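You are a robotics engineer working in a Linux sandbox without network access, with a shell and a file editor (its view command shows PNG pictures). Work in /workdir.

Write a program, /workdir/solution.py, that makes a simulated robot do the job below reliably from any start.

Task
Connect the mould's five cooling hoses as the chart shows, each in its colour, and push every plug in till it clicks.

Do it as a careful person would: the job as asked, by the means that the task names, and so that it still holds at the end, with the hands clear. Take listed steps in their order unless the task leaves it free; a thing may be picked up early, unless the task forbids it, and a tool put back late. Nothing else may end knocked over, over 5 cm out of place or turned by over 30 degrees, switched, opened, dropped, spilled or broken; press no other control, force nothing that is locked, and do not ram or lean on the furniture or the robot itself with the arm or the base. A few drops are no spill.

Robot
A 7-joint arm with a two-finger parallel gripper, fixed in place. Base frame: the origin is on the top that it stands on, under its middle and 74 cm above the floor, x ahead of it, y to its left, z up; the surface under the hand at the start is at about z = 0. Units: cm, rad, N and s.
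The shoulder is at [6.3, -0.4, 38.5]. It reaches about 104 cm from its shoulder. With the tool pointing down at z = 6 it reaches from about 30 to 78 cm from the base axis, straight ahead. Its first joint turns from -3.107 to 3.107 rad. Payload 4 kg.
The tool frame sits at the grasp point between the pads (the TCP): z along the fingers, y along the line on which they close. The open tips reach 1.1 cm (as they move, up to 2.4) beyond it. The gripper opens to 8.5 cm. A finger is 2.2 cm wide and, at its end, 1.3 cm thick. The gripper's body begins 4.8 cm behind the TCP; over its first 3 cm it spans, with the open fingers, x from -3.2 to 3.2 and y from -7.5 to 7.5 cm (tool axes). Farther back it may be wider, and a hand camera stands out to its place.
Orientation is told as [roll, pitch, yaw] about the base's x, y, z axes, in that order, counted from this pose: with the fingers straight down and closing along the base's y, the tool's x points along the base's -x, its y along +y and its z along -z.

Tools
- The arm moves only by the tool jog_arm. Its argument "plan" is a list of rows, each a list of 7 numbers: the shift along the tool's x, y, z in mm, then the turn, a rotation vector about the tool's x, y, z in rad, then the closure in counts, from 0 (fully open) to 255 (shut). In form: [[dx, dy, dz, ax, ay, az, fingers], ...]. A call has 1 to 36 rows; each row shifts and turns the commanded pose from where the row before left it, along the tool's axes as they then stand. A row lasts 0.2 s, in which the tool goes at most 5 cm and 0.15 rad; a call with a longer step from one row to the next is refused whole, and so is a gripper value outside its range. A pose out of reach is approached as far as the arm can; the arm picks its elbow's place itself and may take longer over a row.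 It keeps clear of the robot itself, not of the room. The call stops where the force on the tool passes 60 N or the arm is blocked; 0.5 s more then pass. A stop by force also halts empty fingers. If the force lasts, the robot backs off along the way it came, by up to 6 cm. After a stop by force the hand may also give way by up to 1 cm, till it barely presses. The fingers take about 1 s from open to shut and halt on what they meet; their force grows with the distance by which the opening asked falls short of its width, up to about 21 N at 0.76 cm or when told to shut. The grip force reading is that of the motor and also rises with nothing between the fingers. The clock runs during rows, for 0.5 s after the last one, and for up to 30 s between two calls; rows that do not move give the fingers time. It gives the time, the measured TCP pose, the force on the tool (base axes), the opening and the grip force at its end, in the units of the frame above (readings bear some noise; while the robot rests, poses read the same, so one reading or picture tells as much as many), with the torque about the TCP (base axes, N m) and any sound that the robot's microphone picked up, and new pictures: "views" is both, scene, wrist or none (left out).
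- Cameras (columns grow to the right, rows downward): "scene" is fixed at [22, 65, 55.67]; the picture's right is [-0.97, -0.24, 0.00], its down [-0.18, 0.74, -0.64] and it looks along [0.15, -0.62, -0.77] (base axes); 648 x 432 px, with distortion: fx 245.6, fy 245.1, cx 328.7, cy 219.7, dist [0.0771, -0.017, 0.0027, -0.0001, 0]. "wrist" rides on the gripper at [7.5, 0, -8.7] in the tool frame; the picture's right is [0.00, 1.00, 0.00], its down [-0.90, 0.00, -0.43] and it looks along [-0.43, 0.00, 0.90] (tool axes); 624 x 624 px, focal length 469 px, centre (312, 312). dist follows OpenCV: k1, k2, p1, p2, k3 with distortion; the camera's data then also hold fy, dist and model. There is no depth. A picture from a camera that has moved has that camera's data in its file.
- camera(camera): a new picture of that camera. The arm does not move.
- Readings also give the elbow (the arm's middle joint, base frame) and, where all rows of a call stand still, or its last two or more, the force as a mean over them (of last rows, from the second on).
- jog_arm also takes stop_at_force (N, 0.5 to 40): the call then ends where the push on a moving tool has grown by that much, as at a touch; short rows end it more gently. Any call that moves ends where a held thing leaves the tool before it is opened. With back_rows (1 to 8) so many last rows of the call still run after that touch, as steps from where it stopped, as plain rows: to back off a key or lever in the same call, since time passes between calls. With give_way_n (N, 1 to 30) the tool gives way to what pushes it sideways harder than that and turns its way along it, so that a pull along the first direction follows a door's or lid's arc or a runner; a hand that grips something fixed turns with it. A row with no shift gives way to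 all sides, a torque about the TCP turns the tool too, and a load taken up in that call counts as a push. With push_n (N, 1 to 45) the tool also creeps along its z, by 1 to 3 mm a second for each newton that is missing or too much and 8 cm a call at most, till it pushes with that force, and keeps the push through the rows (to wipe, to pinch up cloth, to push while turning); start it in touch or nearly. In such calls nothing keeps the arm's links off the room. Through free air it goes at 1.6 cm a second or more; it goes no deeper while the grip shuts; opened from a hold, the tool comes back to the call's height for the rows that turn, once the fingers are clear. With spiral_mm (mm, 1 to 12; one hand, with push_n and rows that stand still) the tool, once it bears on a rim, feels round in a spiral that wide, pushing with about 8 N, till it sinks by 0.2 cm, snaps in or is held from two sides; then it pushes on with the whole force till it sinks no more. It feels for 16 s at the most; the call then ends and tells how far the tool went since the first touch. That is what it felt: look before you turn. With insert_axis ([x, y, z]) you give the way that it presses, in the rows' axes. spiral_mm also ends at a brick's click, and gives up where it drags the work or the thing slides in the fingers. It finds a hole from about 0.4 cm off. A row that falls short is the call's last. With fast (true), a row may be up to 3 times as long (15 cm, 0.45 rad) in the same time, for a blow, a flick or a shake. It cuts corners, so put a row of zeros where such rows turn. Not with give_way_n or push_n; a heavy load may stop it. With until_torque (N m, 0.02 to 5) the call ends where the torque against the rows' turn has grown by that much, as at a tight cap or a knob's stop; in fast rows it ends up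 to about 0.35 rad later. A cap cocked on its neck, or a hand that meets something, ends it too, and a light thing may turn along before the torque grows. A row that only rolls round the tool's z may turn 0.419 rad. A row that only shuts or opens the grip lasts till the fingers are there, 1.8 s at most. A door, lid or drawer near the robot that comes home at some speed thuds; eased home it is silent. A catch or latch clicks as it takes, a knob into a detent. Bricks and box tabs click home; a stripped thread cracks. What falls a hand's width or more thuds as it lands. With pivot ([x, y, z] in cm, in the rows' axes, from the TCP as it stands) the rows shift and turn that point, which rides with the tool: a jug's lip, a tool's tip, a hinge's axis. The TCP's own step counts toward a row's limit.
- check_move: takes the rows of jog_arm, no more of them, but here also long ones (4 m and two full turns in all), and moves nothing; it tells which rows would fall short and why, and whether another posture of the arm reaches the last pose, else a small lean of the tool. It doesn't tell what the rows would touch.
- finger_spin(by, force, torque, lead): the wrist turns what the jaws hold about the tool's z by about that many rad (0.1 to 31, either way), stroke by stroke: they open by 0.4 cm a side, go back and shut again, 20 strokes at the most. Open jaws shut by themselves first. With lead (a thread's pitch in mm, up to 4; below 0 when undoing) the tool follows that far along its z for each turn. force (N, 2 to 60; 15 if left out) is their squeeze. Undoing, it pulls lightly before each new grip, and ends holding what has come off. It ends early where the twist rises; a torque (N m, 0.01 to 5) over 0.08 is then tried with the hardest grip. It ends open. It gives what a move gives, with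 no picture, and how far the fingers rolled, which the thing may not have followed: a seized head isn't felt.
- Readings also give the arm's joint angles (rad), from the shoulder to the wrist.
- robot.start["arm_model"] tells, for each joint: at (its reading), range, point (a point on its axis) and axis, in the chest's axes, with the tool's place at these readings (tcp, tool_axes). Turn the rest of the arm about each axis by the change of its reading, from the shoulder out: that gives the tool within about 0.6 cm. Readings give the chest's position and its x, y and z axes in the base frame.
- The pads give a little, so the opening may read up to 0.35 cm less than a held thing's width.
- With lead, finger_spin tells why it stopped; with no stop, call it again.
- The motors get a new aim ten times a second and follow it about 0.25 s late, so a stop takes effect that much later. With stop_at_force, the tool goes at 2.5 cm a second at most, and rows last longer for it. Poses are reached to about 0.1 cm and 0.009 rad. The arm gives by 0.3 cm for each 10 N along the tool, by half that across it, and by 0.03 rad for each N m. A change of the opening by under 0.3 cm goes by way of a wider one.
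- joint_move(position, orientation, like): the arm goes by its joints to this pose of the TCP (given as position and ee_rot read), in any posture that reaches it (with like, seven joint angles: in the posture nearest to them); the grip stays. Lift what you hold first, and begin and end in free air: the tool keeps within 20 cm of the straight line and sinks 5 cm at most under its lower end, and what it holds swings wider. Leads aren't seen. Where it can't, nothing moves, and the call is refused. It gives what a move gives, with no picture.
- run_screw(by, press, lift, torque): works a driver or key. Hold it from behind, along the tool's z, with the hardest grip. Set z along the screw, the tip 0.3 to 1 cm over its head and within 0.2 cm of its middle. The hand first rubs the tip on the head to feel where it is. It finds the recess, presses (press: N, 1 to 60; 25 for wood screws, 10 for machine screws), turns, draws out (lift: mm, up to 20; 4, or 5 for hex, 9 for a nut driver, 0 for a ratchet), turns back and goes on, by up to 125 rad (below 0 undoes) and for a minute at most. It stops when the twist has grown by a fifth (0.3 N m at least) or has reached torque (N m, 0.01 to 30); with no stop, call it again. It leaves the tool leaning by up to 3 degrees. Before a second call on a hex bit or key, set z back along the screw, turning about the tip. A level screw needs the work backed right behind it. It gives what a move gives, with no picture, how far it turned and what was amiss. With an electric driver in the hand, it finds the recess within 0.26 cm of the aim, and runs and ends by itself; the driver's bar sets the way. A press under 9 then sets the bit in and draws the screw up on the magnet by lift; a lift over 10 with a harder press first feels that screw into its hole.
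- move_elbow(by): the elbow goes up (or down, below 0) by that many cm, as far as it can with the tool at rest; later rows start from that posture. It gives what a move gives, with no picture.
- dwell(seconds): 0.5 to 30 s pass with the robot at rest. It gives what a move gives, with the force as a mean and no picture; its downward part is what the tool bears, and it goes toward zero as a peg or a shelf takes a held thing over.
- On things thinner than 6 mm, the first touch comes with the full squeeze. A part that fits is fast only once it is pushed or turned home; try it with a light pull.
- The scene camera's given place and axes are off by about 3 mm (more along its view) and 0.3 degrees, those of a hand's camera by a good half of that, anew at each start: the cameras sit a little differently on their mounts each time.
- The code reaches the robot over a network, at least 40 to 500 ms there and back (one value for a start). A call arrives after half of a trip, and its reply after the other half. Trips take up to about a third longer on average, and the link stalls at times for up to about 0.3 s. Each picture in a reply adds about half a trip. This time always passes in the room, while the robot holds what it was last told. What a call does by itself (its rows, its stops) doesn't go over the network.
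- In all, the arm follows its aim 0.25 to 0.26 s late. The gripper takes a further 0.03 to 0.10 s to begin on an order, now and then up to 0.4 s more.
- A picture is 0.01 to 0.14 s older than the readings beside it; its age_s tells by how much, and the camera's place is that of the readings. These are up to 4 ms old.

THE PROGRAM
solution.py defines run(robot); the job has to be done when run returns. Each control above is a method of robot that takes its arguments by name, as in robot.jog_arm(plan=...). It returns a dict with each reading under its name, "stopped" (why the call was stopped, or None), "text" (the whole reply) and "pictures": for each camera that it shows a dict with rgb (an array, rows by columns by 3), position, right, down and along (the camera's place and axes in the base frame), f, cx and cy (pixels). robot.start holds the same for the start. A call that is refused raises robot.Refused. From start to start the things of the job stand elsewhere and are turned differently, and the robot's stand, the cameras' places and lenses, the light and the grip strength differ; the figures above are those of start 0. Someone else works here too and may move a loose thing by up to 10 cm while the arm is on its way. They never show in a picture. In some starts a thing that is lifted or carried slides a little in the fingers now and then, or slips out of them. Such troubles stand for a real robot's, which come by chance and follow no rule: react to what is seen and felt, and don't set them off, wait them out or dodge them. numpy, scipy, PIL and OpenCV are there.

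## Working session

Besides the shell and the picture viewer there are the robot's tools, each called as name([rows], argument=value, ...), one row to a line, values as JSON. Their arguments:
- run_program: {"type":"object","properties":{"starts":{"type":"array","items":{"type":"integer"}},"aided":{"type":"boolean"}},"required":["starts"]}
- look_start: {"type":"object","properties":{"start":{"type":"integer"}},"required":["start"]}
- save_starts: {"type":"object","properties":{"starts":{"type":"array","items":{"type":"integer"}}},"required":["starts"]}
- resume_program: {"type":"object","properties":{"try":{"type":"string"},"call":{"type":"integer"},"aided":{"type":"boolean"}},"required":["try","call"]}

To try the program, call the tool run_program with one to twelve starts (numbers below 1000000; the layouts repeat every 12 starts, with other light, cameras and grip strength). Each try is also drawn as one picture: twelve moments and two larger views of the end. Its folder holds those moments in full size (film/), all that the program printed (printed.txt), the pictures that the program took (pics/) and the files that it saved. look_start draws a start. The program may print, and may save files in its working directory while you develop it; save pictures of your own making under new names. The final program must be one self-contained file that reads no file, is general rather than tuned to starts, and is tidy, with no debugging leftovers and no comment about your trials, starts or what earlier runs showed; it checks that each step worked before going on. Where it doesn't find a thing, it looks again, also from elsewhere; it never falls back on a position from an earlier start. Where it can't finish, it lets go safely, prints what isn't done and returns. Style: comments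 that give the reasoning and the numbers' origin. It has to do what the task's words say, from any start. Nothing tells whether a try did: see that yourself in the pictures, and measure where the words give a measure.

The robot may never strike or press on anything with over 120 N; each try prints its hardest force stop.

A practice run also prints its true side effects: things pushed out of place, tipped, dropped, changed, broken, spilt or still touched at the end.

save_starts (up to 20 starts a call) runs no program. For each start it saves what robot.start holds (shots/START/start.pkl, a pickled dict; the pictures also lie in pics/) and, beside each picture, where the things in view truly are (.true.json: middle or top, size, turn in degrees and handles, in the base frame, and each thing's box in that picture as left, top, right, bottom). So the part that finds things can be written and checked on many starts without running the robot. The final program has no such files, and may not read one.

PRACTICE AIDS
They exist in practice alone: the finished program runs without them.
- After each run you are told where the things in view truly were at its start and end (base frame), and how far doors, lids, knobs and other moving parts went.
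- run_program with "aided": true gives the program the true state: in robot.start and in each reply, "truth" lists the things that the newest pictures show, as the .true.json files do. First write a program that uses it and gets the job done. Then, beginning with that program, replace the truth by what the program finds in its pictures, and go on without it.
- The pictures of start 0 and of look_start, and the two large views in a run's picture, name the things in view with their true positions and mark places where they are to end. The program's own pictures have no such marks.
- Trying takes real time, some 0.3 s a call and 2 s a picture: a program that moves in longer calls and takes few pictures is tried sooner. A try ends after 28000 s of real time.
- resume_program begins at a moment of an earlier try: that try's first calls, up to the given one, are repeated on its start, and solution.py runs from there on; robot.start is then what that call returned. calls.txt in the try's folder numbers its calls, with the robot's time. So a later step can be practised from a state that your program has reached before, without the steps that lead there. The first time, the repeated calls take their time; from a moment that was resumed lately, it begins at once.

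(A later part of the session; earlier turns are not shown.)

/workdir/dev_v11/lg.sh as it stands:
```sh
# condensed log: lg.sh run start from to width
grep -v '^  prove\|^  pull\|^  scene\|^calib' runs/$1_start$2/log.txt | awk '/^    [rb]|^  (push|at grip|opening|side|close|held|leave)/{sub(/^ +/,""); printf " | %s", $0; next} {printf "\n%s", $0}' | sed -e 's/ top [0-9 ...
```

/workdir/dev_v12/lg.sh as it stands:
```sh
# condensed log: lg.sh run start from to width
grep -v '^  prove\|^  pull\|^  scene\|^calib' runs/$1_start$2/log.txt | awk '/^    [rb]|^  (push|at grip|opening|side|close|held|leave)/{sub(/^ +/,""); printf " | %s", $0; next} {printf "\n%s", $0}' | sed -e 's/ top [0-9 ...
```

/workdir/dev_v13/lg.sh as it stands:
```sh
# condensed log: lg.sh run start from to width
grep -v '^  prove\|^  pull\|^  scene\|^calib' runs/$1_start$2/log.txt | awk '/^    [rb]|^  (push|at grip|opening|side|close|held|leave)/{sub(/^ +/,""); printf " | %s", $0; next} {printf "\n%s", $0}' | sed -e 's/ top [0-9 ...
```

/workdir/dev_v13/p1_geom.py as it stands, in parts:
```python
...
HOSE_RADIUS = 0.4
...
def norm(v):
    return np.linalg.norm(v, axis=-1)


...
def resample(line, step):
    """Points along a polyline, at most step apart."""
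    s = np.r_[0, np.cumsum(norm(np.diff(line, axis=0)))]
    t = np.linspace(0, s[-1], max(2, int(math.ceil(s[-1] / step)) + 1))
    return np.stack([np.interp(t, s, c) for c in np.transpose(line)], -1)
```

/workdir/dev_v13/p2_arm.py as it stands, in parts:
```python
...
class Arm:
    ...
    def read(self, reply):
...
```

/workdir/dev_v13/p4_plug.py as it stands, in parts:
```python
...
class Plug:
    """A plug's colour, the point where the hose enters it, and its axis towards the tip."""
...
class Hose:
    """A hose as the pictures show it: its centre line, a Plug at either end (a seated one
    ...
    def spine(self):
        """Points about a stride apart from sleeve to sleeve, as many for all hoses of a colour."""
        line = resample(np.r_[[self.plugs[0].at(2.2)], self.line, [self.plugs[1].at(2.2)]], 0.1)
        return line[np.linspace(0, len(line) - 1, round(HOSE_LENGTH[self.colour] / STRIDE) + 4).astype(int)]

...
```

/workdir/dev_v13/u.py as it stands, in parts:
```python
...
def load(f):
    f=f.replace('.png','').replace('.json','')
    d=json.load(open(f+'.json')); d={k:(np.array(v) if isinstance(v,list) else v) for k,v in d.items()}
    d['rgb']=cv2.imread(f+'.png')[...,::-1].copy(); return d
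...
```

```bash
cd /workdir; cat dev/p8_job.py; cat dev/p3_view.py
```

```text
# ---------------------------------------------------------------- the work

class Job:
    """Carries out the chosen moves and checks each step of them."""

    PATIENCE = 9  # moves in a row that seat no plug
    ON_SLEEVE = (1.25, 1.66)  # a held sleeve reads 1.4 to 1.55 cm; more is the hex or a plug gripped askew

    def __init__(self, robot):
        self.arm = Arm(robot)
        self.station = Station(self.arm)
        self.chooser = Chooser(self.station)
        self.taken = None  # for what is in the fingers: the Pose at which it was taken, and its Planner
        self.anchors = set()  # the sockets in which the hose of this move is seated

    def work(self):
        """Look, choose and move, till the pictures of a last look leave no socket empty."""
        arm, station = self.arm, self.station
        arm.line(arm.p + 8 * UP, step=4)  # well above everything, before the joints are moved
        views = station.find()
        # The most plugs seated so far, the rounds since, and those in a row that failed or found no move.
        most = idle = troubles = vain = 0
        while idle < self.PATIENCE:
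            move, self.anchors = None, set()
            try:
                station.survey(views, widely=troubles > 1)
                move = self.chooser.press() or (self.chooser.choose() if station.undone() else None)
                if move is None:
                    return
                {Connect: self.connect, Shift: self.shift, Press: self.press}[type(move)](move)
                troubles = vain = 0
            except (Stuck, arm.robot.Refused) as trouble:
                troubles, vain = troubles + 1, 0 if move else vain + 1
                if vain >= 3:  # three looks in a row have shown nothing to try
                    raise
                if isinstance(trouble, Caught):
                    self.chooser.catches[move.hose.colour] += 1
                    self.chooser.tugged |= self.anchors
                print(f"Looking again: {trouble}.")
                log('TROUBLE', trouble); log_scene(self)
                self.let_go()
            idle, most = (0 if len(station.home) > most else idle + 1), max(most, len(station.home))
            views = None
        raise Stuck("the work doesn't get on")

    def grip(self, p, R, slack, openings):
        """Come in along the fingers to within slack of a pose, shut them, and check what they hold."""
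        arm = self.arm
        # A hose that is brushed pushes back with a few newtons; more is something hard.
        arm.line(p - 3 * R[:, 2], R, stop_at_force=12)
        if not arm.stopped:
            arm.line(p, R, step=0.35, rest=1, stop_at_force=8)
        if not arm.stopped and norm(p - arm.p) > 0.07:
            arm.nudge(p - arm.p, stop_at_force=8)
        log('  at grip', arm.R.T @ (arm.p - p), arm.stopped)
        if norm(p - arm.p) > slack:
            raise Stuck("something is in the fingers' way")
        arm.fingers(0)
        log('  opening', arm.opening)
        if not openings[0] < arm.opening < openings[1]:
            raise Stuck("the fingers didn't close on what they were to take")

    def shift(self, move):
        """Take a hose and lay it down elsewhere."""
        arm = self.arm
        log('SHIFT', move.hose.colour)
        self.chooser.misses.append(("shift", move.hold.p))
        arm.fingers(READY)
        arm.travel(way_in(self.station.planner(READY), move.hold))
        self.grip(move.hold.p, move.hold.R, 1.2, (0.5, 1.9))  # the hose reads 0.65 cm, a hex 1.8
        way = self.chooser.way_over(move, arm.q)
        if not way:
            raise NoWay("there is no clear way for the hose")
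        self.carry(move.hose, *way, by_feel=True)
        for pose in move.descent[1:]:
            log_scene(self)
            arm.draw(*pose)
        arm.line(move.drop.p, move.drop.R, step=1.0, stop_at_force=6)
        self.release()
        self.rise()

    def carry(self, hose, planner, lift, find, by_feel=False):
        """Lift what the fingers hold and take it along a Route; always by feel if it was caught before."""
        arm = self.arm
        self.taken = (Pose(arm.p, arm.R, arm.q), planner)
        self.anchors = {plug.socket for plug in hose.plugs[:hose.seated]}
        arm.draw(arm.p + lift)
        return arm.travel(find, by_feel or self.chooser.catches[hose.colour] > 0)

    def release(self):
        """Open a little, so as to catch nothing beside the fingers, and draw them back."""
        arm = self.arm
        self.taken = None
        arm.fingers(READY + 0.5)
        arm.line(arm.p - 7 * arm.R[:, 2])

    def connect(self, move):
        """Take a plug, carry it to its socket and seat it."""
        arm, station, hose, end, name = self.arm, self.station, move.hose, move.end, move.name
        log('CONNECT', hose.colour, end, name, 'price %.1f risk %.1f lean %.0f' % (move.price, move.risk, math.degrees(move.lean)))
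        self.chooser.misses.append(("connect", hose.plugs[end].at(2.7)))
        held = self.take(move)
        carriage = Carriage(station, hose, end, name, held)
        start = carriage.start(arm.q)
        if not start:
            raise NoWay(f"there is no clear way to socket {name}")
        way = self.carry(hose, carriage.planner, start[0], carriage.route).index
        for posture in carriage.legs[way, 1:]:
            arm.read(arm.robot.dwell(seconds=2.0))  # the hanging hose swings to its side
            arm.follow(np.linspace(arm.q, posture, 5))
        outward, fall = -unit(arm.R[:, 2] * [1, 1, 0]), carriage.falls[way]
        log('  side %.0f fall %.0f' % tuple(np.degrees(wrap(bearing(np.array([outward, fall])) - station.yaw))))
        self.seat(self.check_held(held), held, name)
        log_scene(self)
        station.home.add(name)
        self.anchors.add(name)
        self.chooser.misses.clear()
        self.chooser.catches[hose.colour] = min(1, self.chooser.catches[hose.colour])
        plug = seated(hose.colour, name, station.sockets)
        station.hoses.remove(hose)
        station.hoses.append(guessed([hose.plugs[0], plug]) if hose.seated else drooping(plug, fall))
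        self.release()
        # The hose may lie on the hand, which therefore leaves level, and to the side away from it;
        # but always somewhat to the front, since the arches stand behind. One that is hooked
        # under the hand holds it back, and comes off as the hand rises.
        aside = (outward * (fall @ outward) - fall) / max(0.3, norm(np.cross(fall, outward)))
        way, front = outward + 0.2 * UP + 0.9 * aside, station.axes[:, 1]
        self.withdraw(10, way + max(0.0, 0.4 - way @ front) * front, stop_at_force=6)
        self.rise()
        log_scene(self)

    def press(self, move):
        """Take a seated plug as it was held for seating, and push it home."""
        arm = self.arm
        log('PRESS')
        arm.fingers(READY)
        arm.travel(way_in(self.station.planner(READY), move.hold))
        self.grip(move.hold.p, move.hold.R, 0.6, self.ON_SLEEVE)
        log_scene(self)
        self.push(1.5, 25)
        self.release()
        self.withdraw(10, self.station.axes[:, 1] - arm.R[:, 2], stop_at_force=6)
        self.rise()

    def rise(self):
        """Take the hand up from among the hoses, by feel. If it is held back it has one on it,
        and goes down again to draw out to the front or to a side first."""
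        arm, (along, front, _) = self.arm, self.station.axes.T
        for way in (front, front - 2 * along, front + 2 * along, None):
            low = arm.p
            self.withdraw(22, UP + 0.4 * front, stop_at_force=6)
            log('  leave', self.station.local(low), self.station.local(arm.p), bool(arm.stopped))
            if "force" not in (arm.stopped or ""):
                return
            log('HELD BACK'); log_scene(self)
            arm.line(low)
            if way is not None:
                self.withdraw(12, way, stop_at_force=12)
        raise Stuck("a hose lies on the hand")

    def withdraw(self, length, liked, **options):
        """Move the hand straight by a length, the clearest way near the liked one."""
        way = self.station.planner(self.arm.opening).way_out(self.arm.q, length, liked)
        if way:
            self.arm.line(self.arm.p + way[0], **options)
            if self.arm.stopped:
                log('  TUG', self.anchors)
                self.chooser.tugged |= self.anchors

    def take(self, move):
        """Measure a plug from two places near it, grip it, and give its pose in the tool's frame."""
        arm, station, (p, R, q), plug = self.arm, self.station, move.hold, move.hose.plugs[move.end]
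        roll, back = (grid.ravel() for grid in np.meshgrid([0.45, -0.45, 0.28, -0.28], [9.0, 14.0]))
        rolled = spin(roll[:, None] * plug.axis)
        aside = plug.back + rolled @ (p - plug.back) - back[:, None] * (rolled @ R[:, 2])
        planner, views = station.planner(READY), []
        arm.fingers(READY)
        with contextlib.suppress(NoWay):  # one picture will do, if less well
            arm.travel(lambda start: planner.route(start, aside, rolled @ R, 0.1 * back - 3 * np.abs(roll), q))
            views.append(station.picture())
        arm.travel(way_in(planner, move.hold))
        views.append(station.picture())
        seen = fit_plug(views, plug, FINE)
        log_plug(self, 'close', seen, plug, views)
        # From afar a plug is placed to within 1 cm. One that is much farther off has been moved.
        if seen.score < 0.4 or seen.apart(plug) > 1.8:
            raise Stuck("the plug isn't where it was")
        # Measured from so near, the plug's place needs less to spare than when the hold was chosen.
        ps, Rs, price, _ = plug_holds(station.room(move.hose, plug.at(2.7)), seen, [move.lean], grace=0.12)
        if not len(ps) or norm(turn_between(R, Rs)).min() > 0.5:
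            raise Stuck("the plug lies too tight")
        best = (price + 8 * norm(turn_between(R, Rs))).argmin()
        self.grip(ps[best], Rs[best], 0.6, self.ON_SLEEVE)
        return centred(seen.in_tool(arm.p, arm.R))

    def check_held(self, held):
        """The held plug as it sits now: it may have slid."""
        arm = self.arm
        view = self.station.picture(fingers_hide=False)
        seen = fit_held(view, held.moved(arm.p, arm.R), arm.R)
        log_plug(self, 'held', seen, held.moved(arm.p, arm.R), [view])
        if arm.opening < 1.1 or seen.score < 0.3:
            raise Stuck("the plug has slipped out of the fingers")
        seen = seen.in_tool(arm.p, arm.R)
        # Farther off, the pads would bear on the sleeve's taper or with their edge, and let it pivot.
        # The picture errs by up to 0.17 rad in the plug's direction; by 0.3 it has pivoted already.
        if norm(seen.at(2.2) - held.at(2.2)) > 0.65 or norm(seen.axis - held.axis) > 0.3:
            raise Stuck("the plug has slid in the fingers")
        return seen

    def tip(self, held, name):
        """Where the held plug's tip is, counted from a socket's mouth."""
        return self.arm.p + self.arm.R @ held.at(PLUG_LENGTH) - self.station.sockets[name]

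    def push(self, length, force):
        """Straight down, in rows of 1 mm so as to stop gently. Tells whether the catch was heard."""
        arm = self.arm
        arm.line(arm.p - length * UP, step=0.1, stop_at_force=force)
        log('  push', force, self.station.local(arm.p), arm.heard, bool(arm.stopped))
        return "snap" in arm.heard

    def enter(self, seen, proper, name, R):
        """Poke lightly till the tip sinks into the socket. Tells whether it has clicked already."""
        arm, held, inward = self.arm, centred(seen), unit(R[:, 2] * [1, 1, 0])
        arm.line(self.station.sockets[name] + 1.5 * UP - R @ held.at(PLUG_LENGTH), R, step=1.5)
        # The picture and the grip tell the tip's place about equally well, and least well along
        # the fingers. Each poke goes where the bore most likely is, given those that missed.
        spots = np.stack(np.meshgrid(*[np.linspace(-0.8, 0.8, 33)] * 2), -1).reshape(-1, 2)
        odds = (1 + norm(spots / [0.3, 0.15]) ** 2) ** -2
        middle = R @ (held.at(PLUG_LENGTH) - (seen.at(PLUG_LENGTH) + proper.at(PLUG_LENGTH)) / 2)
        spots = middle * [1, 1, 0] + spots @ np.array([inward, np.cross(UP, inward)])

        def tip():
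            return self.tip(held, name)

        def drawn_in(at):  # the socket's lead-in takes a tip that is 0.2 cm off
            return ramp(norm((spots - at[..., None, :])[..., :2]), 0.26, 0.14)

        catchment = drawn_in(spots)
        for _ in range(14):  # so many pokes cover the socket's face
            aim = spots[(catchment @ odds).argmax()] + 0.4 * UP
            if tip()[2] < 0.2:
                arm.line(arm.p + (0.4 - tip()[2]) * UP, R, step=0.6)
            arm.line(arm.p + aim - tip(), R, step=0.6)
            arm.nudge((aim - tip()) * [1, 1, 0])
            clicked = self.push(1.5, 9)
            log('  poke', tip())
            if clicked or tip()[2] < -0.45:  # deeper than the lead-in and the tip's error together
                return clicked
            odds *= 1 - 0.95 * drawn_in(tip())
        raise Stuck(f"the plug didn't find socket {name}")

    def seat(self, seen, proper, name):
        """Push the held plug into its socket till it clicks, and try it.

        seen is the plug as the last picture shows it in the fingers, proper as they took it."""
        arm, held, inward = self.arm, centred(seen), bearing(self.arm.R[None, :, 2])
        clicked = self.enter(seen, proper, name, stood_up(held, inward)[0])
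        # The catch takes at 13 to 17 N. More is no use once the fingers have slid down the plug.
        clicked = clicked or self.push(2.4, 20)
        clicked = clicked or (self.tip(held, name)[2] > -DEPTH - 0.8 and self.push(2.4, 32))
        if not clicked:
            # It jams if it sits askew in the fingers. The socket holds it upright while they take it anew.
            depth, R = min(-self.tip(held, name)[2], 1.0), stood_up(proper, inward)[0]
            arm.fingers(READY)
            p = self.station.sockets[name] - depth * UP - R @ proper.at(PLUG_LENGTH)
            arm.line(p, R, step=0.3, rest=1, stop_at_force=8)
            arm.fingers(0)
            log('  regrip', arm.opening)
            gripped = self.ON_SLEEVE[0] < arm.opening < self.ON_SLEEVE[1]
            if not (gripped and (self.push(2.4, 20) or self.push(2.4, 32))):
                raise Stuck(f"the plug didn't click in socket {name}")
        # A locked plug holds the hand back; a loose one comes out with under 2 N.
        # The first 1.5 cm may go into easing the push.
        arm.line(arm.p + 3 * UP, step=0.1, stop_at_force=5)
        log('  pull', self.tip(held, name), arm.heard, arm.stopped)
        if arm.opening < 1.1:  # it has stayed in and the pads have come off; it is pressed home later
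            self.chooser.tugged.add(name)
            return
        if not arm.stopped:
            raise Stuck(f"the plug isn't locked in socket {name}")
< truncated lines 284-290 >
...gers(0)
            log('  regrip', arm.opening)
        self.push(1.5, 25)

    def let_go(self):
        """Lay what is held back where it was taken, open the fingers and take the hand away."""
        arm = self.arm
        if self.taken and arm.opening > 0.4:
            (p, R, q), planner = self.taken
            with contextlib.suppress(Stuck):
                if any(norm(arm.p - at) < 5 for at in self.station.sockets.values()):
                    arm.line(arm.p + 3 * UP, step=0.3, stop_at_force=8)  # out of the socket first
                    if arm.stopped:
                        raise Stuck("the plug is held fast")
                if norm(arm.p - p) > 10:
                    arm.travel(lambda start: planner.route(start, p[None] + 8 * UP, R[None], near=q))
                arm.line(p + 0.3 * UP, R, step=1.0, stop_at_force=6)
        self.taken = None
        if arm.closure == 255:
            arm.fingers(READY + 0.5)
        if arm.p[2] < ARCH_TOP:
            self.withdraw(8, -arm.R[:, 2], stop_at_force=15)
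        if arm.p[2] < ARCH_TOP:
            with contextlib.suppress(Stuck):
                self.rise()


def run(robot):
    job = Job(robot)
    try:
        job.work()
    except (Stuck, robot.Refused) as trouble:
        print(f"Giving up: {trouble}.")
        log('GIVING UP', trouble)
        job.let_go()
    for colour, one, other in job.station.undone():
        print(f"Not done: the {colour} hose from {one} to {other}.")
    log('END', sorted(job.station.home), 'cpu %.0f' % time.process_time())

# ---------------------------------------------------------------- pictures

def ramp(x, zero, one):
    """0 at zero, 1 at one, and linear between."""
    return np.clip((x - zero) / (one - zero), 0, 1)


def lookup(image, uv):
    """Bilinear values of an image at pixel positions; 0 outside it."""
    # remap takes no more than 32767 positions to a row, so they are folded into rows of 1024.
    flat = np.zeros((-(-uv[..., 0].size // 1024) * 1024, 2), np.float32)
    flat[:uv[..., 0].size] = np.clip(uv.reshape(-1, 2), -9, 9999)
    values = cv2.remap(image, flat.reshape(-1, 1024, 2), None, cv2.INTER_LINEAR)
    return values.reshape(len(flat), -1)[:uv[..., 0].size].reshape(uv.shape[:-1] + image.shape[2:])


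def saturation(rgb):
    return 1 - rgb.min(-1) / (rgb.max(-1) + 1e-3)


def colour_cast(pixels):
    """The gains that the light and the camera give to grey pixels. Clipped ones don't tell."""
    pixels = pixels[(pixels.max(1) > 0.2) & (pixels.max(1) < 0.95)]
    middle = np.median(pixels, axis=0) if len(pixels) > 500 else np.ones(3, np.float32)
    return middle / middle.mean()


class View:
    """A picture of the hand camera: its place, and how much each pixel is of each colour."""

    def __init__(self, picture, mount, opening):
        self.given = (np.array(picture["position"], float), Rotation.from_matrix(
            np.column_stack([picture["right"], picture["down"], picture["along"]])).as_matrix())
        self.f = picture["f"]
        self.age = picture.get("age_s")  # DEBUG
        self.centre = np.array([picture["cx"], picture["cy"]]) - 0.5
        self.size = np.array(picture["rgb"].shape[1::-1])
        self.correct(mount.error)
        self.open, self.sight = self.clear_of_fingers(mount, opening), None
        rgb = cv2.GaussianBlur(picture["rgb"].astype(np.float32), (0, 0), 0.6) / 255
        # The bench is grey, so the weakly coloured pixels tell the cast and the exposure.
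        grey = (saturation(rgb / mount.cast) < 0.22) & (rgb.max(2) > 0.2) & (self.open > 0)
        cast = colour_cast(rgb[grey])
        # Their median is the bench's brightness. Where that is clipped, it is 1.2 times the lower quartile.
        lower, level = np.percentile(rgb[grey].mean(1), [25, 50]) if grey.sum() > 500 else (0.5, 0.6)
        level = max(level, 1.2 * lower) if level > 0.95 else level
        # A clipped channel is taken to be as strong as any, so that white stays white.
        self.rgb = rgb / cast
        self.rgb += ramp(rgb, 0.92, 0.98) * (self.rgb.max(2, keepdims=True) - self.rgb)
        r, g, b = np.moveaxis(self.rgb, -1, 0)
        # Colours are ratios to the strongest channel, so that shade doesn't change them. Each ramp
        # lies between the value of the grey steel and that of the thing's own surface.
        top = self.rgb.max(2) + 0.04
        red = ramp((r - np.maximum(g, b)) / top, 0.22, 0.46)
        # Where blue is clipped, green tells it: on a blue hose it exceeds red by 0.4 as much at most.
        blue = ramp(np.maximum(b - r, (rgb[..., 2] > 0.97) * (g - r) / 0.4) / top, 0.26, 0.52)
        brass = ramp((np.minimum(r, 1.15 * g) - b) / top, 0.09, 0.26) * ramp(g / (r + 0.01), 0.5, 0.66)
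        black = ramp(top / level, 0.74, 0.5) * (1 - np.maximum(np.maximum(red, blue), brass))
        self.maps = {"red": red, "blue": blue, "black": black, "brass": brass}
        for name, image in self.maps.items():
            self.maps[name] = (image * self.open).astype(np.float32)
        # Brass as round blobs, with the highlights on it filled in.
        filled = cv2.morphologyEx(self.maps["brass"], cv2.MORPH_CLOSE, np.ones((7, 7)))
        self.maps["fitting"] = cv2.GaussianBlur(filled, (0, 0), 2.5)

    def correct(self, error):
        """Set the camera's place from the given one and the mount's error."""
        eye, axes = self.given
        self.eye, self.axes = eye + axes @ error[:3], axes @ spin(error[3:])

    def clear_of_fingers(self, mount, opening):
        """1 where the fingers leave the picture free; all of it if the opening is None."""
        mask = np.ones(self.size[::-1], np.uint8)
        balls = HAND_BALLS[:0] if opening is None else np.r_[finger_balls(opening), HAND_BALLS[:2]]
        for (x, y, depth), radius in zip((balls[:, :3] - mount.place) @ mount.axes, balls[:, 3]):
            if depth > 4:
                u, v = self.centre + self.f * np.array([x, y]) / depth
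                cv2.circle(mask, (int(u), int(v)), int(self.f * (radius + 0.4) / depth), 0, -1)
        return mask.astype(np.float32)

    def depth(self, points):
        return (points - self.eye) @ self.axes[:, 2]

    def project(self, points):
        local = (points - self.eye) @ self.axes
        return self.centre + self.f * local[..., :2] / np.maximum(local[..., 2:], 1.0)

    def rays(self, uv):
        xy = (np.asarray(uv, float) - self.centre) / self.f
        return unit(np.concatenate([xy, np.ones_like(xy[..., :1])], -1) @ self.axes.T)

    def on_level(self, uv, z):
        ray = self.rays(uv)
        return self.eye + ray * (z - self.eye[2]) / np.minimum(ray[..., 2:], -0.05)

    def at(self, name, points):
        return lookup(self.maps[name], self.project(points))

    def hide_behind(self, blocks):
        """Note for each pixel how deep the camera sees before it meets one of the blocks."""
        rays = self.rays(np.stack(np.meshgrid(*(np.arange(1, n, 3) for n in self.size)), -1))
        far = np.full(rays.shape[:2], 999.0)
        for centre, half, axes, _ in blocks:
            faces = (np.array([-half, half]) - (self.eye - centre) @ axes) / (rays @ axes + 1e-9)[..., None, :]
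            enter, leave = faces.min(-2).max(-1), faces.max(-2).min(-1)
            far = np.where((enter < leave) & (enter > 0), np.minimum(far, enter), far)
        self.sight = cv2.resize((far * (rays @ self.axes[:, 2])).astype(np.float32), tuple(self.size),
                                interpolation=cv2.INTER_NEAREST)

    def shows(self, points, uv=None):
        """1 for points that are in the picture and not hidden by a finger or a block."""
        uv = self.project(points) if uv is None else uv
        seen = lookup(self.open, uv)
        return seen if self.sight is None else seen * (self.depth(points) < lookup(self.sight, uv) + 0.3)


class Mount:
    """Where the camera sits on the tool, the error of that (a shift and a turn), and its rough colour cast."""

    def __init__(self, arm, picture):
        self.place = arm.R.T @ (np.array(picture["position"]) - arm.p)
        axes = np.column_stack([picture["right"], picture["down"], picture["along"]])
        self.axes = Rotation.from_matrix(arm.R.T @ axes).as_matrix()
        self.error = np.zeros(6)
        # Most of the first picture is grey, which a strong cast saturates to 0.3; a hose has over 0.5.
        rgb = picture["rgb"].astype(np.float32) / 255
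        self.cast = colour_cast(rgb[saturation(rgb) < 0.5])

    def poses(self, eyes, targets, downs):
        """Tool poses that aim the camera at the targets, the picture's foot towards downs."""
        along = unit(targets - eyes)
        down = across(downs, along)
        R = np.stack([np.cross(down, along), down, along + 0 * down], -1) @ self.axes.T
        return eyes - R @ self.place, R


# ---------------------------------------------------------------- the sockets

MANIFOLD_U = -25.0  # the manifold's middle from the mould's, near enough for a first look
SOCKET_PATTERN = {**MOULD, **{k: (u + MANIFOLD_U, v, z) for k, (u, v, z) in MANIFOLD.items()}}


def block_sockets(block, pose):
    """The mouths of a block's sockets at a pose (x, y, yaw)."""
    x, y, yaw = pose
    return {name: spin(UP * yaw) @ at + (x, y, 0) for name, at in block.items()}


def ring_map(view, corner, cell, cells, z):
    """How much each cell of a level grid looks like a brass disc on other ground."""
    x, y = np.meshgrid(*(corner[i] + cell * np.arange(cells) for i in (0, 1)))
    brass = view.at("brass", np.stack([x, y, np.full_like(x, z)], -1))
    k = np.arange(-math.ceil(2.4 / cell), math.ceil(2.4 / cell) + 1) * cell
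    r = np.hypot(k[:, None], k)
    inner, outer = (r > 0.45) & (r < SOCKET_RADIUS), (r > 1.7) & (r < 2.4)  # the face, and beyond the hex
    kernel = inner / inner.sum() - 1.5 * outer / outer.sum()
    return np.clip(cv2.filter2D(brass, -1, kernel.astype(np.float32)), 0, 0.6) / 0.6


def match_pattern(view, pattern, middle, span, yaws, slack):
    """The pose at which the most sockets of a pattern lie on brass discs, and its score."""
    cell, margin = 0.25, 32  # no socket is as far as the margin from the mould's middle
    cells = int(2 * (span + margin) / cell)
    corner = np.asarray(middle[:2]) - (span + margin)
    wide = np.ones((2 * int(slack / cell) + 1,) * 2, np.uint8)
    rings = {z: cv2.dilate(ring_map(view, corner, cell, cells, z), wide)
             for z in {at[2] for at in pattern.values()}}
    stride, edge, best = (2 if slack else 1), int(margin / cell), (-1.0, None)
    for yaw in yaws:
        total = 0.0
        for name, at in block_sockets(pattern, (0, 0, yaw)).items():
            i, j = np.round(at[:2] / cell).astype(int) + edge
            ring = rings[pattern[name][2]]
            total = total + ring[j:j + cells - 2 * edge:stride, i:i + cells - 2 * edge:stride]
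        row, column = np.unravel_index(total.argmax(), total.shape)
        if total.max() > best[0]:
            best = (total.max(), (*(corner + cell * (edge + stride * np.array([column, row]))), yaw))
    return best[1], best[0] / len(pattern)


def sight_station(view):
    """The mould's pose, to about 2 cm, from the pattern of all ten sockets, and a score of 0 to 1."""
    middle = view.on_level(view.centre, 9.0)
    return match_pattern(view, SOCKET_PATTERN, middle, 45, np.radians(np.arange(0, 360, 2)), 0.5)


def sight_block(views, block, pose):
    """A block's pose to about 0.5 cm. From aside, the sockets' flanks would pass for their mouths,
    so it is taken from the picture that looks down on them most squarely."""
    mouths = np.array(list(block_sockets(block, pose).values()))
    view = max(views, key=lambda view: (view.shows(mouths) * unit(view.eye - mouths)[:, 2]).sum())
    return match_pattern(view, block, pose, 3, pose[2] + np.radians(np.arange(-8, 8.1, 1)), 0)[0]


def find_bore(view, guess, span):
    """The pixel at the middle of a socket's bore, or None where it isn't plainly seen.

    Seen square on, a bore mirrors the lamp; only those that show dark are used."""
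    rim = heading(np.linspace(0, 2 * math.pi, 24, endpoint=False))
    if view.shows(guess + 1.3 * rim).min() < 0.9:
        return None
    k = np.linspace(-span, span, 2 * int(span / 0.05) + 1)
    centres = guess + np.stack(np.meshgrid(k, k, [0.0]), -1).reshape(-1, 1, 3)
    # The bore's radius is 0.42 cm: one ring of samples lies inside it, one on the brass round it.
    inside, outside = (lookup(view.rgb[..., 0], view.project(centres + r * rim)) for r in (0.25, 0.62))
    best = (np.percentile(outside, 15, axis=1) - np.percentile(inside, 85, axis=1)).argmax()
    dark, light, middle = np.median(inside[best]), np.percentile(outside[best], 15), centres[best, 0]
    if light < 1.4 * dark + 0.05 or view.at("brass", middle + 0.7 * rim).mean() < 0.35:
        return None
    # Along each spoke, the edge is where the bore has turned half as light as its surround.
    radii = np.linspace(0.2, 0.62, 22)
    for _ in range(2):
        spokes = lookup(view.rgb[..., 0], view.project(middle + radii[:, None, None] * rim))
        level = (spokes - dark) / np.maximum(spokes[-4:].mean(0) - dark, 0.05)
        edge = radii[0] + (radii[1] - radii[0]) * ramp(level, 0.7, 0.3).sum(0)
        middle = middle + 2 * (edge[:, None] * rim).mean(0)
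    return view.project(middle) if edge.std() < 0.05 and abs(edge.mean() - BORE_RADIUS) < 0.1 else None


def calibrate(views, mould, manifold):
    """Fit the camera's mounting error and both blocks' poses to the bores in all views.

    Gives the error, the poses, the sockets, and the name of each sighted bore that fits."""
    def sockets(x):
        found = {**block_sockets(MOULD, x[6:9]), **block_sockets(MANIFOLD, x[9:12])}
        return {name: at + UP * x[12] for name, at in found.items()}

    def misses(x, marks):
        for view in views:
            view.correct(x[:6])
        at = sockets(x)
        return np.array([views[i].project(at[name]) - uv for i, name, uv in marks]).reshape(-1, 2)

    # The mount is said to be off by about 0.2 cm and 0.003 rad; that holds what the views leave free.
    spread = np.r_[[0.25] * 3, [0.005] * 3, [99] * 6, 0.15]
    x = first = np.r_[np.zeros(6), mould, manifold, 0.0]
    for span in (1.0, 0.4):
        marks = [(i, name, uv) for i, view in enumerate(views) for name, at in sockets(x).items()
                 for uv in [find_bore(view, at, span)] if uv is not None]
        x = least_squares(lambda y: np.r_[misses(y, marks).ravel() / 0.5, (y - first) / spread], x,
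                          loss="soft_l1", x_scale=np.minimum(spread, 0.1)).x
        off = norm(misses(x, marks))
    fitting = [name for (_, name, _), miss in zip(marks, off) if miss < 2.0]  # 2 px are 0.13 cm there
    log('calibrate', len(marks), len(fitting), 'rms %.2f' % np.sqrt(np.mean(np.minimum(off, 2) ** 2)), 'err', x[:3], x[3:6] * 1000, 'dz %.2f' % x[12])
    return x[:6], x[6:9], x[9:12], sockets(x), fitting
```

```bash
cd /workdir/dev; cat > /tmp/tw1.py <<'E'
import os
os.environ['OMP_NUM_THREADS']='1'
exec(open('/workdir/dev/fake.py').read())
import pickle,glob
rows=[]
for f in sorted(glob.glob('/tmp/tw/*.pkl')):
    d=pickle.load(open(f,'rb')); n=int(f.split('_')[-1][:-4])
    hs=[Hose(l,[Plug(**p) for p in ps],pr,sh) for l,ps,pr,sh in d['hoses']]
    for a,b in itertools.combinations(hs,2):
        if a.colour!=b.colour: continue
        # canonical order: by the mean x of spine
        if a.spine()[:,0].mean()+a.spine()[:,1].mean()*0.37>b.spine()[:,0].mean()+b.spine()[:,1].mean()*0.37: a,b=b,a
        line, points = resample(a.spine(), 0.3), resample(b.spine(), 0.3)
        apart, index = cKDTree(points[:, :2]).query(line[:, :2])
        near = np.flatnonzero(apart < HOSE_RADIUS)
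        for some in np.split(near, np.flatnonzero(np.diff(near) > 8) + 1) if len(near) else ():
            mine, its = line[some], points[index[some]]
            c=mine.mean(0)
            out=[]
            for lo,hi in ((0,1),(0,3),(0,5),(0,7),(2,7),(0,10)):
                da=norm((line-c)[:,:2]); db=norm((points-c)[:,:2])
                out.append(points[(db>=lo)&(db<hi),2].mean()-line[(da>=lo)&(da<hi),2].mean())
            rows.append((n%12,a.colour,np.round(c[0]/6),n,c,len(some),np.mean(its[:,2]-mine[:,2]),out,a.price,b.price))
for r in sorted(rows,key=lambda r:(r[0],r[1],r[3])):
    print(r[0],r[1],r[3],np.round(r[4],1),r[5],'%5.2f |'%r[6],' '.join('%5.2f'%x for x in r[7]),'| %.2f %.2f'%r[8:])
E
python3 /tmp/tw1.py
```

```text
0 blue 60 [17.  28.6  0.8] 4  0.59 |  0.60  0.55  0.47  0.47  0.41  0.41 | 0.35 0.17
0 blue 72 [17.  28.7  1.1] 4  0.40 |  0.41  0.50  0.63  0.76  0.89  0.82 | 0.25 0.16
0 blue 84 [17.1 28.6  0.3] 4  1.10 |  1.11  1.12  1.09  0.99  0.94  0.81 | 0.16 0.17
0 blue 96 [17.1 28.9  0.5] 5  1.06 |  1.07  1.05  1.02  1.01  0.99  1.03 | 0.17 0.16
0 blue 108 [17.  28.7  0.4] 4  1.08 |  1.08  0.98  0.82  0.70  0.54  0.60 | 0.29 0.19
0 blue 120 [17.  28.6  1. ] 4  0.46 |  0.47  0.58  0.73  0.79  0.91  0.73 | 0.15 0.16
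0 blue 132 [17.1 28.7  0.4] 4  1.08 |  1.09  1.00  0.87  0.80  0.68  0.78 | 0.15 0.15
0 blue 144 [17.3 28.9  0.9] 5  0.50 |  0.51  0.61  0.73  0.80  0.91  0.81 | 0.26 0.16
0 blue 156 [17.1 28.8  0.4] 4  0.96 |  0.97  0.96  0.91  0.80  0.71  0.60 | 0.15 0.15
0 blue 168 [17.1 28.6  1.3] 4  0.15 |  0.16  0.20  0.26  0.37  0.45  0.45 | 0.14 0.18
0 blue 180 [17.  28.7  0.7] 4  0.68 |  0.69  0.63  0.56  0.57  0.52  0.59 | 0.15 0.15
0 blue 192 [17.  28.8  0.4] 5  0.99 |  1.00  0.97  0.91  0.84  0.77  0.73 | 0.18 0.20
0 blue 204 [17.2 28.8  0.9] 5  0.44 |  0.44  0.44  0.42  0.43  0.41  0.43 | 0.29 0.16
0 blue 216 [17.1 28.8  0.4] 5  1.18 |  1.18  1.19  1.18  1.17  1.17  1.11 | 0.34 0.17
1 blue 61 [23. 63.  1.] 4 -0.72 | -0.72 -0.65 -0.56 -0.49 -0.41 -0.43 | 0.22 0.21
1 blue 73 [23.1 63.1  0.5] 5  0.22 |  0.21  0.08 -0.04 -0.12 -0.23 -0.16 | 0.22 0.24
1 blue 85 [22.8 63.   1.1] 5 -0.63 | -0.63 -0.59 -0.55 -0.53 -0.50 -0.43 | 0.24 0.20
1 blue 97 [22.4 62.6  1.5] 4 -0.76 | -0.75 -0.70 -0.62 -0.54 -0.47 -0.48 | 0.19 0.21
1 blue 109 [22.5 62.8  1.1] 5 -0.78 | -0.78 -0.78 -0.74 -0.64 -0.58 -0.47 | 0.24 0.21
1 blue 121 [23.5 63.3  0.6] 4  0.15 |  0.15  0.12  0.09  0.05  0.02  0.04 | 0.24 0.23
1 blue 133 [22.8 62.7  0.9] 6 -0.52 | -0.51 -0.41 -0.25 -0.14 -0.01 -0.10 | 0.31 0.30
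1 blue 133 [22.7 62.6  1.4] 5 -0.47 | -0.46 -0.43 -0.42 -0.38 -0.35 -0.31 | 0.30 0.28
1 blue 145 [23.1 63.1  1. ] 5 -0.45 | -0.45 -0.48 -0.48 -0.45 -0.44 -0.35 | 0.23 0.21
1 blue 157 [23.  63.   1.3] 6 -0.61 | -0.61 -0.60 -0.54 -0.48 -0.42 -0.40 | 0.24 0.21
1 blue 169 [22.7 62.6  1. ] 5 -0.54 | -0.54 -0.51 -0.48 -0.44 -0.40 -0.34 | 0.22 0.19
1 blue 181 [22.5 62.4  1.5] 5 -0.68 | -0.67 -0.67 -0.65 -0.56 -0.51 -0.40 | 0.24 0.23
1 blue 193 [22.5 62.5  1.1] 5 -0.54 | -0.53 -0.49 -0.47 -0.44 -0.41 -0.38 | 0.23 0.21
1 blue 205 [22.9 62.9  0.8] 5  0.14 |  0.13  0.07  0.01 -0.03 -0.08 -0.06 | 0.24 0.23
1 blue 205 [22.8 62.8  0.5] 5  0.37 |  0.37  0.33  0.24  0.18  0.11  0.11 | 0.24 0.23
1 blue 217 [23.  62.9  0.6] 4  0.31 |  0.30  0.32  0.29  0.25  0.22  0.12 | 0.25 0.23
1 blue 229 [22.8 62.7  1.5] 5 -1.08 | -1.07 -0.98 -0.85 -0.69 -0.55 -0.50 | 0.26 0.22
1 red 61 [14.6 42.4  0.5] 7  0.54 |  0.54  0.49  0.41  0.30  0.22  0.16 | 0.13 0.13
1 red 73 [15.  42.9  0.5] 12  1.34 |  1.37  1.23  1.00  0.74  0.51  0.41 | 0.12 0.13
1 red 85 [14.8 42.8  0.5] 10  0.69 |  0.70  0.64  0.57  0.50  0.43  0.37 | 0.16 0.14
1 red 97 [14.4 42.6  0.3] 8  0.24 |  0.24  0.21  0.18  0.16  0.14  0.14 | 0.13 0.13
1 red 109 [14.6 42.7  0.8] 7  0.41 |  0.41  0.40  0.35  0.31  0.26  0.26 | 0.13 0.14
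1 red 121 [14.  42.   0.5] 8  1.04 |  1.01  0.90  0.72  0.51  0.33  0.28 | 0.11 0.13
1 red 133 [14.9 43.   0.5] 6  0.34 |  0.34  0.33  0.32  0.29  0.28  0.24 | 0.17 0.18
1 red 133 [14.9 43.   1.3] 6 -0.36 | -0.36 -0.27 -0.18 -0.14 -0.06 -0.15 | 0.17 0.17
1 red 145 [14.8 42.8  0.5] 8  1.17 |  1.18  1.10  0.99  0.85  0.74  0.61 | 0.12 0.14
1 red 157 [14.7 42.8  0.4] 8  0.65 |  0.64  0.64  0.64  0.62  0.61  0.50 | 0.13 0.13
1 red 169 [14.3 42.   0.5] 8  0.81 |  0.81  0.80  0.76  0.67  0.61  0.49 | 0.13 0.13
1 red 181 [14.  42.1  0.9] 7  0.69 |  0.69  0.66  0.56  0.46  0.37  0.32 | 0.13 0.12
1 red 193 [14.4 42.3  0.8] 8  0.74 |  0.73  0.69  0.65  0.61  0.57  0.52 | 0.12 0.13
1 red 205 [15.  43.   0.7] 8  0.07 |  0.08  0.08  0.11  0.15  0.18  0.14 | 0.13 0.14
1 red 205 [14.5 42.4  0.4] 9  1.17 |  1.17  1.12  0.98  0.79  0.64  0.54 | 0.13 0.14
1 red 217 [14.7 42.6  0.5] 7  0.72 |  0.72  0.66  0.60  0.55  0.49  0.51 | 0.12 0.12
1 red 229 [15.2 43.1  0.5] 10  0.94 |  0.93  0.93  0.86  0.75  0.68  0.58 | 0.14 0.15
5 red 65 [34.4 37.2  1.8] 9 -1.29 | -1.30 -1.25 -1.17 -1.06 -0.98 -0.89 | 0.13 0.16
5 red 77 [34.1 36.8  1.6] 8 -0.98 | -0.98 -0.97 -0.92 -0.87 -0.83 -0.80 | 0.14 0.16
5 red 89 [34.6 37.3  1.8] 12 -0.98 | -0.92 -1.10 -1.28 -1.34 -1.48 -1.18 | 0.13 0.15
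5 red 101 [35.1 38.1  1.4] 15  0.76 |  0.81  0.73  0.57  0.34  0.16  0.08 | 0.12 0.15
5 red 113 [34.5 37.3  1.8] 8 -1.19 | -1.19 -1.17 -1.10 -1.01 -0.94 -0.86 | 0.12 0.15
5 red 125 [34.1 36.9  1.6] 11 -0.81 | -0.80 -0.82 -0.82 -0.80 -0.80 -0.75 | 0.15 0.17
5 red 137 [33.9 36.5  1.4] 8 -0.74 | -0.74 -0.78 -0.82 -0.83 -0.86 -0.78 | 0.12 0.15
5 red 149 [34.8 37.6  1.8] 11 -1.06 | -1.07 -1.01 -0.96 -0.90 -0.85 -0.84 | 0.12 0.14
5 red 161 [34.2 37.   1.7] 14 -1.00 | -1.01 -0.98 -0.92 -0.83 -0.76 -0.72 | 0.11 0.15
5 red 173 [34.3 37.1  2.1] 13 -0.83 | -0.85 -0.82 -0.82 -0.80 -0.79 -0.78 | 0.12 0.14
5 red 185 [34.2 37.   2.3] 12 -1.76 | -1.79 -1.69 -1.53 -1.37 -1.21 -1.13 | 0.13 0.13
5 red 197 [34.  36.7  1.6] 9 -0.91 | -0.91 -0.95 -1.02 -1.09 -1.15 -1.05 | 0.12 0.16
5 red 209 [34.6 37.2  1.9] 8 -1.09 | -1.09 -1.09 -1.07 -1.02 -0.99 -0.91 | 0.13 0.15
5 red 221 [34.1 36.7  1.7] 13 -0.81 | -0.78 -0.85 -0.94 -0.99 -1.06 -0.96 | 0.12 0.14
7 red 67 [32.4 58.2  1.7] 6 -0.69 | -0.70 -0.76 -0.76 -0.76 -0.77 -0.65 | 0.18 0.14
7 red 79 [32.5 58.2  2.2] 5 -1.73 | -1.72 -1.68 -1.56 -1.38 -1.24 -1.11 | 0.22 0.15
7 red 91 [32.  57.9  2.2] 6 -1.77 | -1.77 -1.71 -1.63 -1.53 -1.44 -1.36 | 0.18 0.14
7 red 103 [32.5 58.2  1.7] 5 -1.27 | -1.27 -1.20 -1.08 -0.97 -0.86 -0.84 | 0.19 0.15
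7 red 115 [32.1 58.1  1.9] 8 -0.91 | -0.90 -0.97 -1.02 -1.02 -1.05 -0.93 | 0.18 0.15
7 red 127 [32.6 58.2  1.7] 6 -1.09 | -1.10 -1.09 -1.06 -1.02 -0.98 -0.91 | 0.18 0.16
7 red 139 [32.3 58.1  1.5] 6 -1.12 | -1.12 -1.13 -1.17 -1.16 -1.18 -1.02 | 0.17 0.15
7 red 151 [32.5 58.4  1.5] 5 -0.88 | -0.88 -0.88 -0.89 -0.87 -0.86 -0.76 | 0.19 0.15
7 red 163 [32.3 58.1  1.8] 6 -1.46 | -1.46 -1.44 -1.36 -1.24 -1.16 -1.05 | 0.18 0.14
7 red 175 [32.  57.9  1.6] 6 -1.16 | -1.16 -1.10 -0.99 -0.89 -0.79 -0.75 | 0.19 0.16
7 red 187 [32.3 58.   1.9] 7 -1.21 | -1.21 -1.24 -1.25 -1.23 -1.23 -1.08 | 0.20 0.16
7 red 199 [32. 58.  2.] 8 -1.34 | -1.35 -1.27 -1.13 -0.98 -0.84 -0.80 | 0.17 0.14
7 red 211 [32.3 58.4  2.1] 6 -1.22 | -1.22 -1.24 -1.23 -1.13 -1.10 -0.93 | 0.24 0.14
7 red 223 [32. 58.  2.] 6 -1.33 | -1.32 -1.23 -1.11 -0.99 -0.87 -0.81 | 0.18 0.15
```

```bash
cd /workdir; cat dev/p6_station.py; sh dev/lg.sh 60 229 1 140 170 2>/dev/null | head -120
```

```text
# ---------------------------------------------------------------- the station

class Station:
    """The mould and the manifold, found and measured, and the hoses round them as last seen."""

    # Camera places and what they aim at, in the mould's frame: two from the front and two from
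    # above. The hoses run along u, so it is this difference that tells their height.
    VIEWS = (((-26, 33, 44), (-20, 8, 6)), ((-27, 3, 55), (-22, 11, 4)),
             ((5, 3, 55), (2, 11, 4)), ((5, 33, 44), (0, 8, 6)))
    MORE_VIEWS = (((22, 16, 48), (14, 6, 4)), ((-10, -10, 54), (-8, -4, 6)), ((-36, 20, 56), (-34, 8, 4)))
    # The bores show dark, and so can be measured, from 15 to 35 degrees off their axis.
    SOCKET_VIEWS = (((0, 17, 38), (-3, 0, 10)), ((-14, 3, 41), (-12, 0, 9)), ((-21, 16, 36), (-22, 0, 8)),
                    ((12, 8, 40), (0, 0, 10)), ((-32, 10, 38), (-22, 0, 8)))
    # Where to look for the mould: a turn from the hand's first bearing, and a distance within reach.
    LOOKOUTS = ((0, 45), (-0.5, 55), (0.5, 55), (0, 70), (-1, 50), (1, 50), (-1.4, 45), (1.4, 45), (0, 30))

    def __init__(self, arm):
        self.arm = arm
        self.mount = Mount(arm, arm.robot.start["pictures"]["wrist"])
        self.fixed = robot_room()
        self.blocks = Room()  # the big things among those, which hide what lies behind them
        self.origin, self.axes, self.yaw = np.zeros(3), np.eye(3), 0.0
        self.sockets, self.hoses = {}, []
        self.home = set()  # the sockets whose plugs have clicked in
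        self.edge = 0.0  # the bench is known to reach this far to the front

    def world(self, uvz):
        return self.origin + np.asarray(uvz, float) @ self.axes.T

    def local(self, points):
        return (points - self.origin) @ self.axes

    def room(self, without=None, near=None):
        """The room with the hoses in it, but for one of them or its part near a point."""
        bodies = [np.zeros((0, 4))]
        for hose in self.hoses:
            body = hose.body()
            if hose is not without:
                bodies.append(body)
            elif near is not None:
                bodies.append(body[norm(body[:, :3] - near) > 8])
        room = Room(self.fixed.boxes, np.concatenate(bodies))
        for middle in (self.sockets[name] + 2 * UP for name in self.home):
            if near is None or norm(middle - near) > 1:  # a seated plug is in the way unless it is the one
                room.add(middle, (0, 0, 1.3), radius=HEX_RADIUS)
        return room

    def planner(self, opening, without=None, held=None, tether=None):
        return Planner(self.arm.kin, self.room(without), self.axes[:, 1], opening, held, tether)

    def picture(self, fingers_hide=True):
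        picture = self.arm.robot.camera(camera="wrist")["pictures"]["wrist"]
        view = View(picture, self.mount, self.arm.opening if fingers_hide else None)
        view.hide_behind(self.blocks.boxes)
        return view

    def look(self, eye, target, rolls=None):
        """A picture from near eye, as a list; it is empty if the arm can't get there."""
        outward = unit(eye * [1, 1, 0])
        side = np.cross(UP, outward)
        # The place may be out of reach or too near the robot, so others round it will do, at a price.
        shifts = np.array([0 * UP, 7 * outward, -7 * outward, -14 * outward, 8 * unit(eye - target),
                           11 * side, -11 * side])
        rolls = np.arange(8) * math.pi / 4 if rolls is None else rolls
        shift, roll = np.repeat(shifts, len(rolls), 0), np.tile(rolls, len(shifts))
        p, R = self.mount.poses(eye + shift, target, heading(self.yaw + roll))
        planner = self.planner(WIDE)
        try:
            self.arm.travel(lambda start: planner.route(start, p, R, 0.03 * norm(shift) ** 2))
        except NoWay:
            log('no way to look from', self.local(eye))
            return []
        # Wide open, the fingers leave most of the picture free. Only up here can they catch no hose.
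        if self.arm.opening < WIDE - 0.5:
            self.arm.fingers(WIDE)
        return [self.picture()]

    def sweep(self, places):
        """Pictures from places in the mould's frame, beginning at the nearer end."""
        nearest = min(places, places[::-1], key=lambda order: norm(self.world(order[0][0]) - self.arm.p))
        return [view for eye, target in nearest for view in self.look(self.world(eye), self.world(target))]

    def lookouts(self):
        """The first picture, then others all round. The eye stays high above where the hand began."""
        yield View(self.arm.robot.start["pictures"]["wrist"], self.mount, WIDE)
        first = bearing(np.array(self.arm.robot.start["position"]))
        for turn, radius in self.LOOKOUTS:
            # The wall's place isn't known yet, so the arm mustn't go round behind its foot.
            self.fixed, self.blocks = robot_room(), Room()
            self.fixed.add(-60 * heading(first), (30, 150, 150), first)
            with contextlib.suppress(Stuck):
                yield from self.look(45 * heading(first + turn / 3) + 66 * UP, radius * heading(first + turn))

    def find(self):
        """Look round till the pattern of the sockets shows and can be measured; give the pictures."""
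        for view in self.lookouts():
            pose, score = sight_station(view)
            log('sighting %.2f' % score, np.array(pose))
            if score > 0.61:  # the mould's six sockets alone would fit either way round
                with contextlib.suppress(Stuck):
                    return self.measure(pose)
        raise Stuck("the mould wasn't found")

    def measure(self, mould):
        """From a rough pose of the mould, measure the sockets and the camera's mount; give the pictures."""
        manifold = (*(mould[:2] + MANIFOLD_U * heading(mould[2])[:2]), mould[2])
        self.furnish(mould, manifold)
        views = self.sweep(self.VIEWS)
        if not views:
            raise NoWay("the arm can't get to where it sees the sockets")
        mould, manifold = sight_block(views, MOULD, mould), sight_block(views, MANIFOLD, manifold)
        for count, (eye, target) in enumerate(self.SOCKET_VIEWS, 1):
            # Different rolls tell the camera's mounting error from the blocks' places.
            views += self.look(self.world(eye), self.world(target), 2.1 * count + np.array([0, 0.7, -0.7]))
            if count >= 3:
                error, *poses, sockets, fitting = calibrate(views, mould, manifold)
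                # Six sightings give four times the readings that a block's pose has unknowns.
                if all(sum(name in block for name in fitting) >= 6 for block in (MOULD, MANIFOLD)):
                    self.mount.error, self.sockets = error, sockets
                    self.furnish(*poses)
                    return views
        raise Stuck("the sockets couldn't be measured")

    def furnish(self, mould, manifold):
        """Put the blocks into the room. Their sizes are measured with the hand camera."""
        self.origin, self.yaw, self.axes = np.r_[mould[:2], 0], mould[2], spin(UP * mould[2])
        room = self.fixed = robot_room()
        room.add(self.world((0.7, 0, 4.15)), (11.7, 5.6, 4.15), self.yaw)
        room.add(np.r_[manifold[:2], 2.9], (5.6, 5.0, 2.9), manifold[2])
        self.blocks = Room(room.boxes[:1] + room.boxes[-2:])
        for u in (-9.9, 11.3):
            room.add(self.world((u, 0, 4.2)), (1.1, 6.6, 4.2), self.yaw)  # the end plates
        room.add(self.world((-11.5, 0, 4.2)), (0.6, 3, 3), self.yaw)  # the locating ring
        room.add(self.world((-2.5, 5.9, 5.5)), (3.5, 0.4, 1.2), self.yaw)  # the latch
        room.add(np.r_[manifold[:2], 0.4], (7.5, 5.6, 0.4), manifold[2])  # the manifold's foot
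        for at in {**block_sockets(MOULD, mould), **block_sockets(MANIFOLD, manifold)}.values():
            room.add(at - 2 * UP, (0.4, 0.4, 1.4), self.yaw, radius=0.6)
        # The chart, 42 cm wide and 27 high, stands loose somewhere behind the mould.
        room.add(self.world((15, -25, 14)), (30, 18, 15), self.yaw)
        room.add(self.world((0, -60, 50)), (150, 17, 60), self.yaw)  # the wall

    def undone(self):
        """The chart's lines that still lack a plug."""
        return [line for line in CHART if not self.home.issuperset(line[1:])]

    def due(self):
        """The hoses that may come next, each with its empty sockets: one that is begun comes first."""
        begun = [line for line in CHART if len(self.home.intersection(line)) == 1]
        stages = ([line for line in stage if self.home.isdisjoint(line)] for stage in STAGES)
        return [(hose, [name for name in names if name not in self.home])
                for colour, *names in begun or next(filter(None, stages), []) for hose in self.hoses
                if hose.colour == colour and hose.seated < 2
                and self.home.intersection(names) == {hose.plugs[0].socket} - {None}]

    def survey(self, views=None, widely=False):
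        """Trace all hoses: from more places if one is missing, from nearer if the next isn't plain."""
        views, before = views or self.sweep(self.VIEWS), self.hoses
        if not widely and len(views) > 2:
            self.read(views, before)
        if widely or len(views) <= 2 or len(self.hoses) < len(CHART):
            views += self.sweep(self.MORE_VIEWS)
            if len(views) < 2:
                raise NoWay("the arm can't get to where it sees the hoses")
            self.read(views, before)
        # From either side, a plug shows against the bench rather than against the dark mould.
        for ways in (((-1, 0.5, 1.2), (1, 0.5, 1.2)), ((0, 1, 1), (0, -0.2, 1))):
            hoses = [hose for hose, _ in self.due()]
            if not hoses or any(hose.plain for hose in hoses):
                break
            hose = min(hoses, key=lambda hose: hose.price)
            spot = hose.line[min(len(hose.line) - 1, round(hose.shown * len(hose.line)) + 3)]
            for way in unit(ways) @ self.axes.T:
                views += self.look(spot + 34 * way, spot)
            self.read(views, before)

    def read(self, views, before):
        """Find the hoses in pictures, and check that no socket has lost its plug."""
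        for name in sorted(self.home):
            if sum(find_bore(view, self.sockets[name], 0.3) is not None for view in views) >= 2:
                print(f"Socket {name} is empty again.")
                self.home.remove(name)
        for view in views:
            view.hide_behind(self.blocks.boxes)
            trail_maps(view)
        # The coloured lines that feed the manifold come from the wall, where no loose hose can lie.
        self.hoses = [hose for hose in find_hoses(views, self.blocks, self.sockets, self.home, before)
                      if hose.seated or self.local(hose.line)[:, 1].min() > -22]
        self.edge = max([self.edge] + [v for hose in self.hoses if hose.plain
                                       for _, v, z in self.local(hose.line) if abs(z) < 1])
        self.pile(views)
        log_hoses(self, views)

    def pile(self, views):
        """Note which hose lies under which."""
        loose = [hose for hose in self.hoses if not hose.seated and hose.price < SURE + 0.1]
        for hose in self.hoses:
            hose.under = [(other, point) for other in loose if other is not hose
                          for point in lying_on(views, hose, other)]

    def beneath(self, hose):
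        """The hoses on which a loose one lies, each with the point where it does."""
        return [(other, point) for other in self.hoses for upper, point in other.under if upper is hose]

    def astray(self, hose):
        """Whether a hose's free part lies over or behind the blocks, whose fronts are at v = 5 to 6."""
        return self.local(hose.spine()[-6 * hose.seated:])[:, 1].min() < 3

    def tidy(self, hose):
        """Whether a hose is plainly seen, stretched out, in front of the blocks and across no other."""
        return hose.plain and not (hose.curled or self.astray(hose) or hose.under or self.beneath(hose))
```

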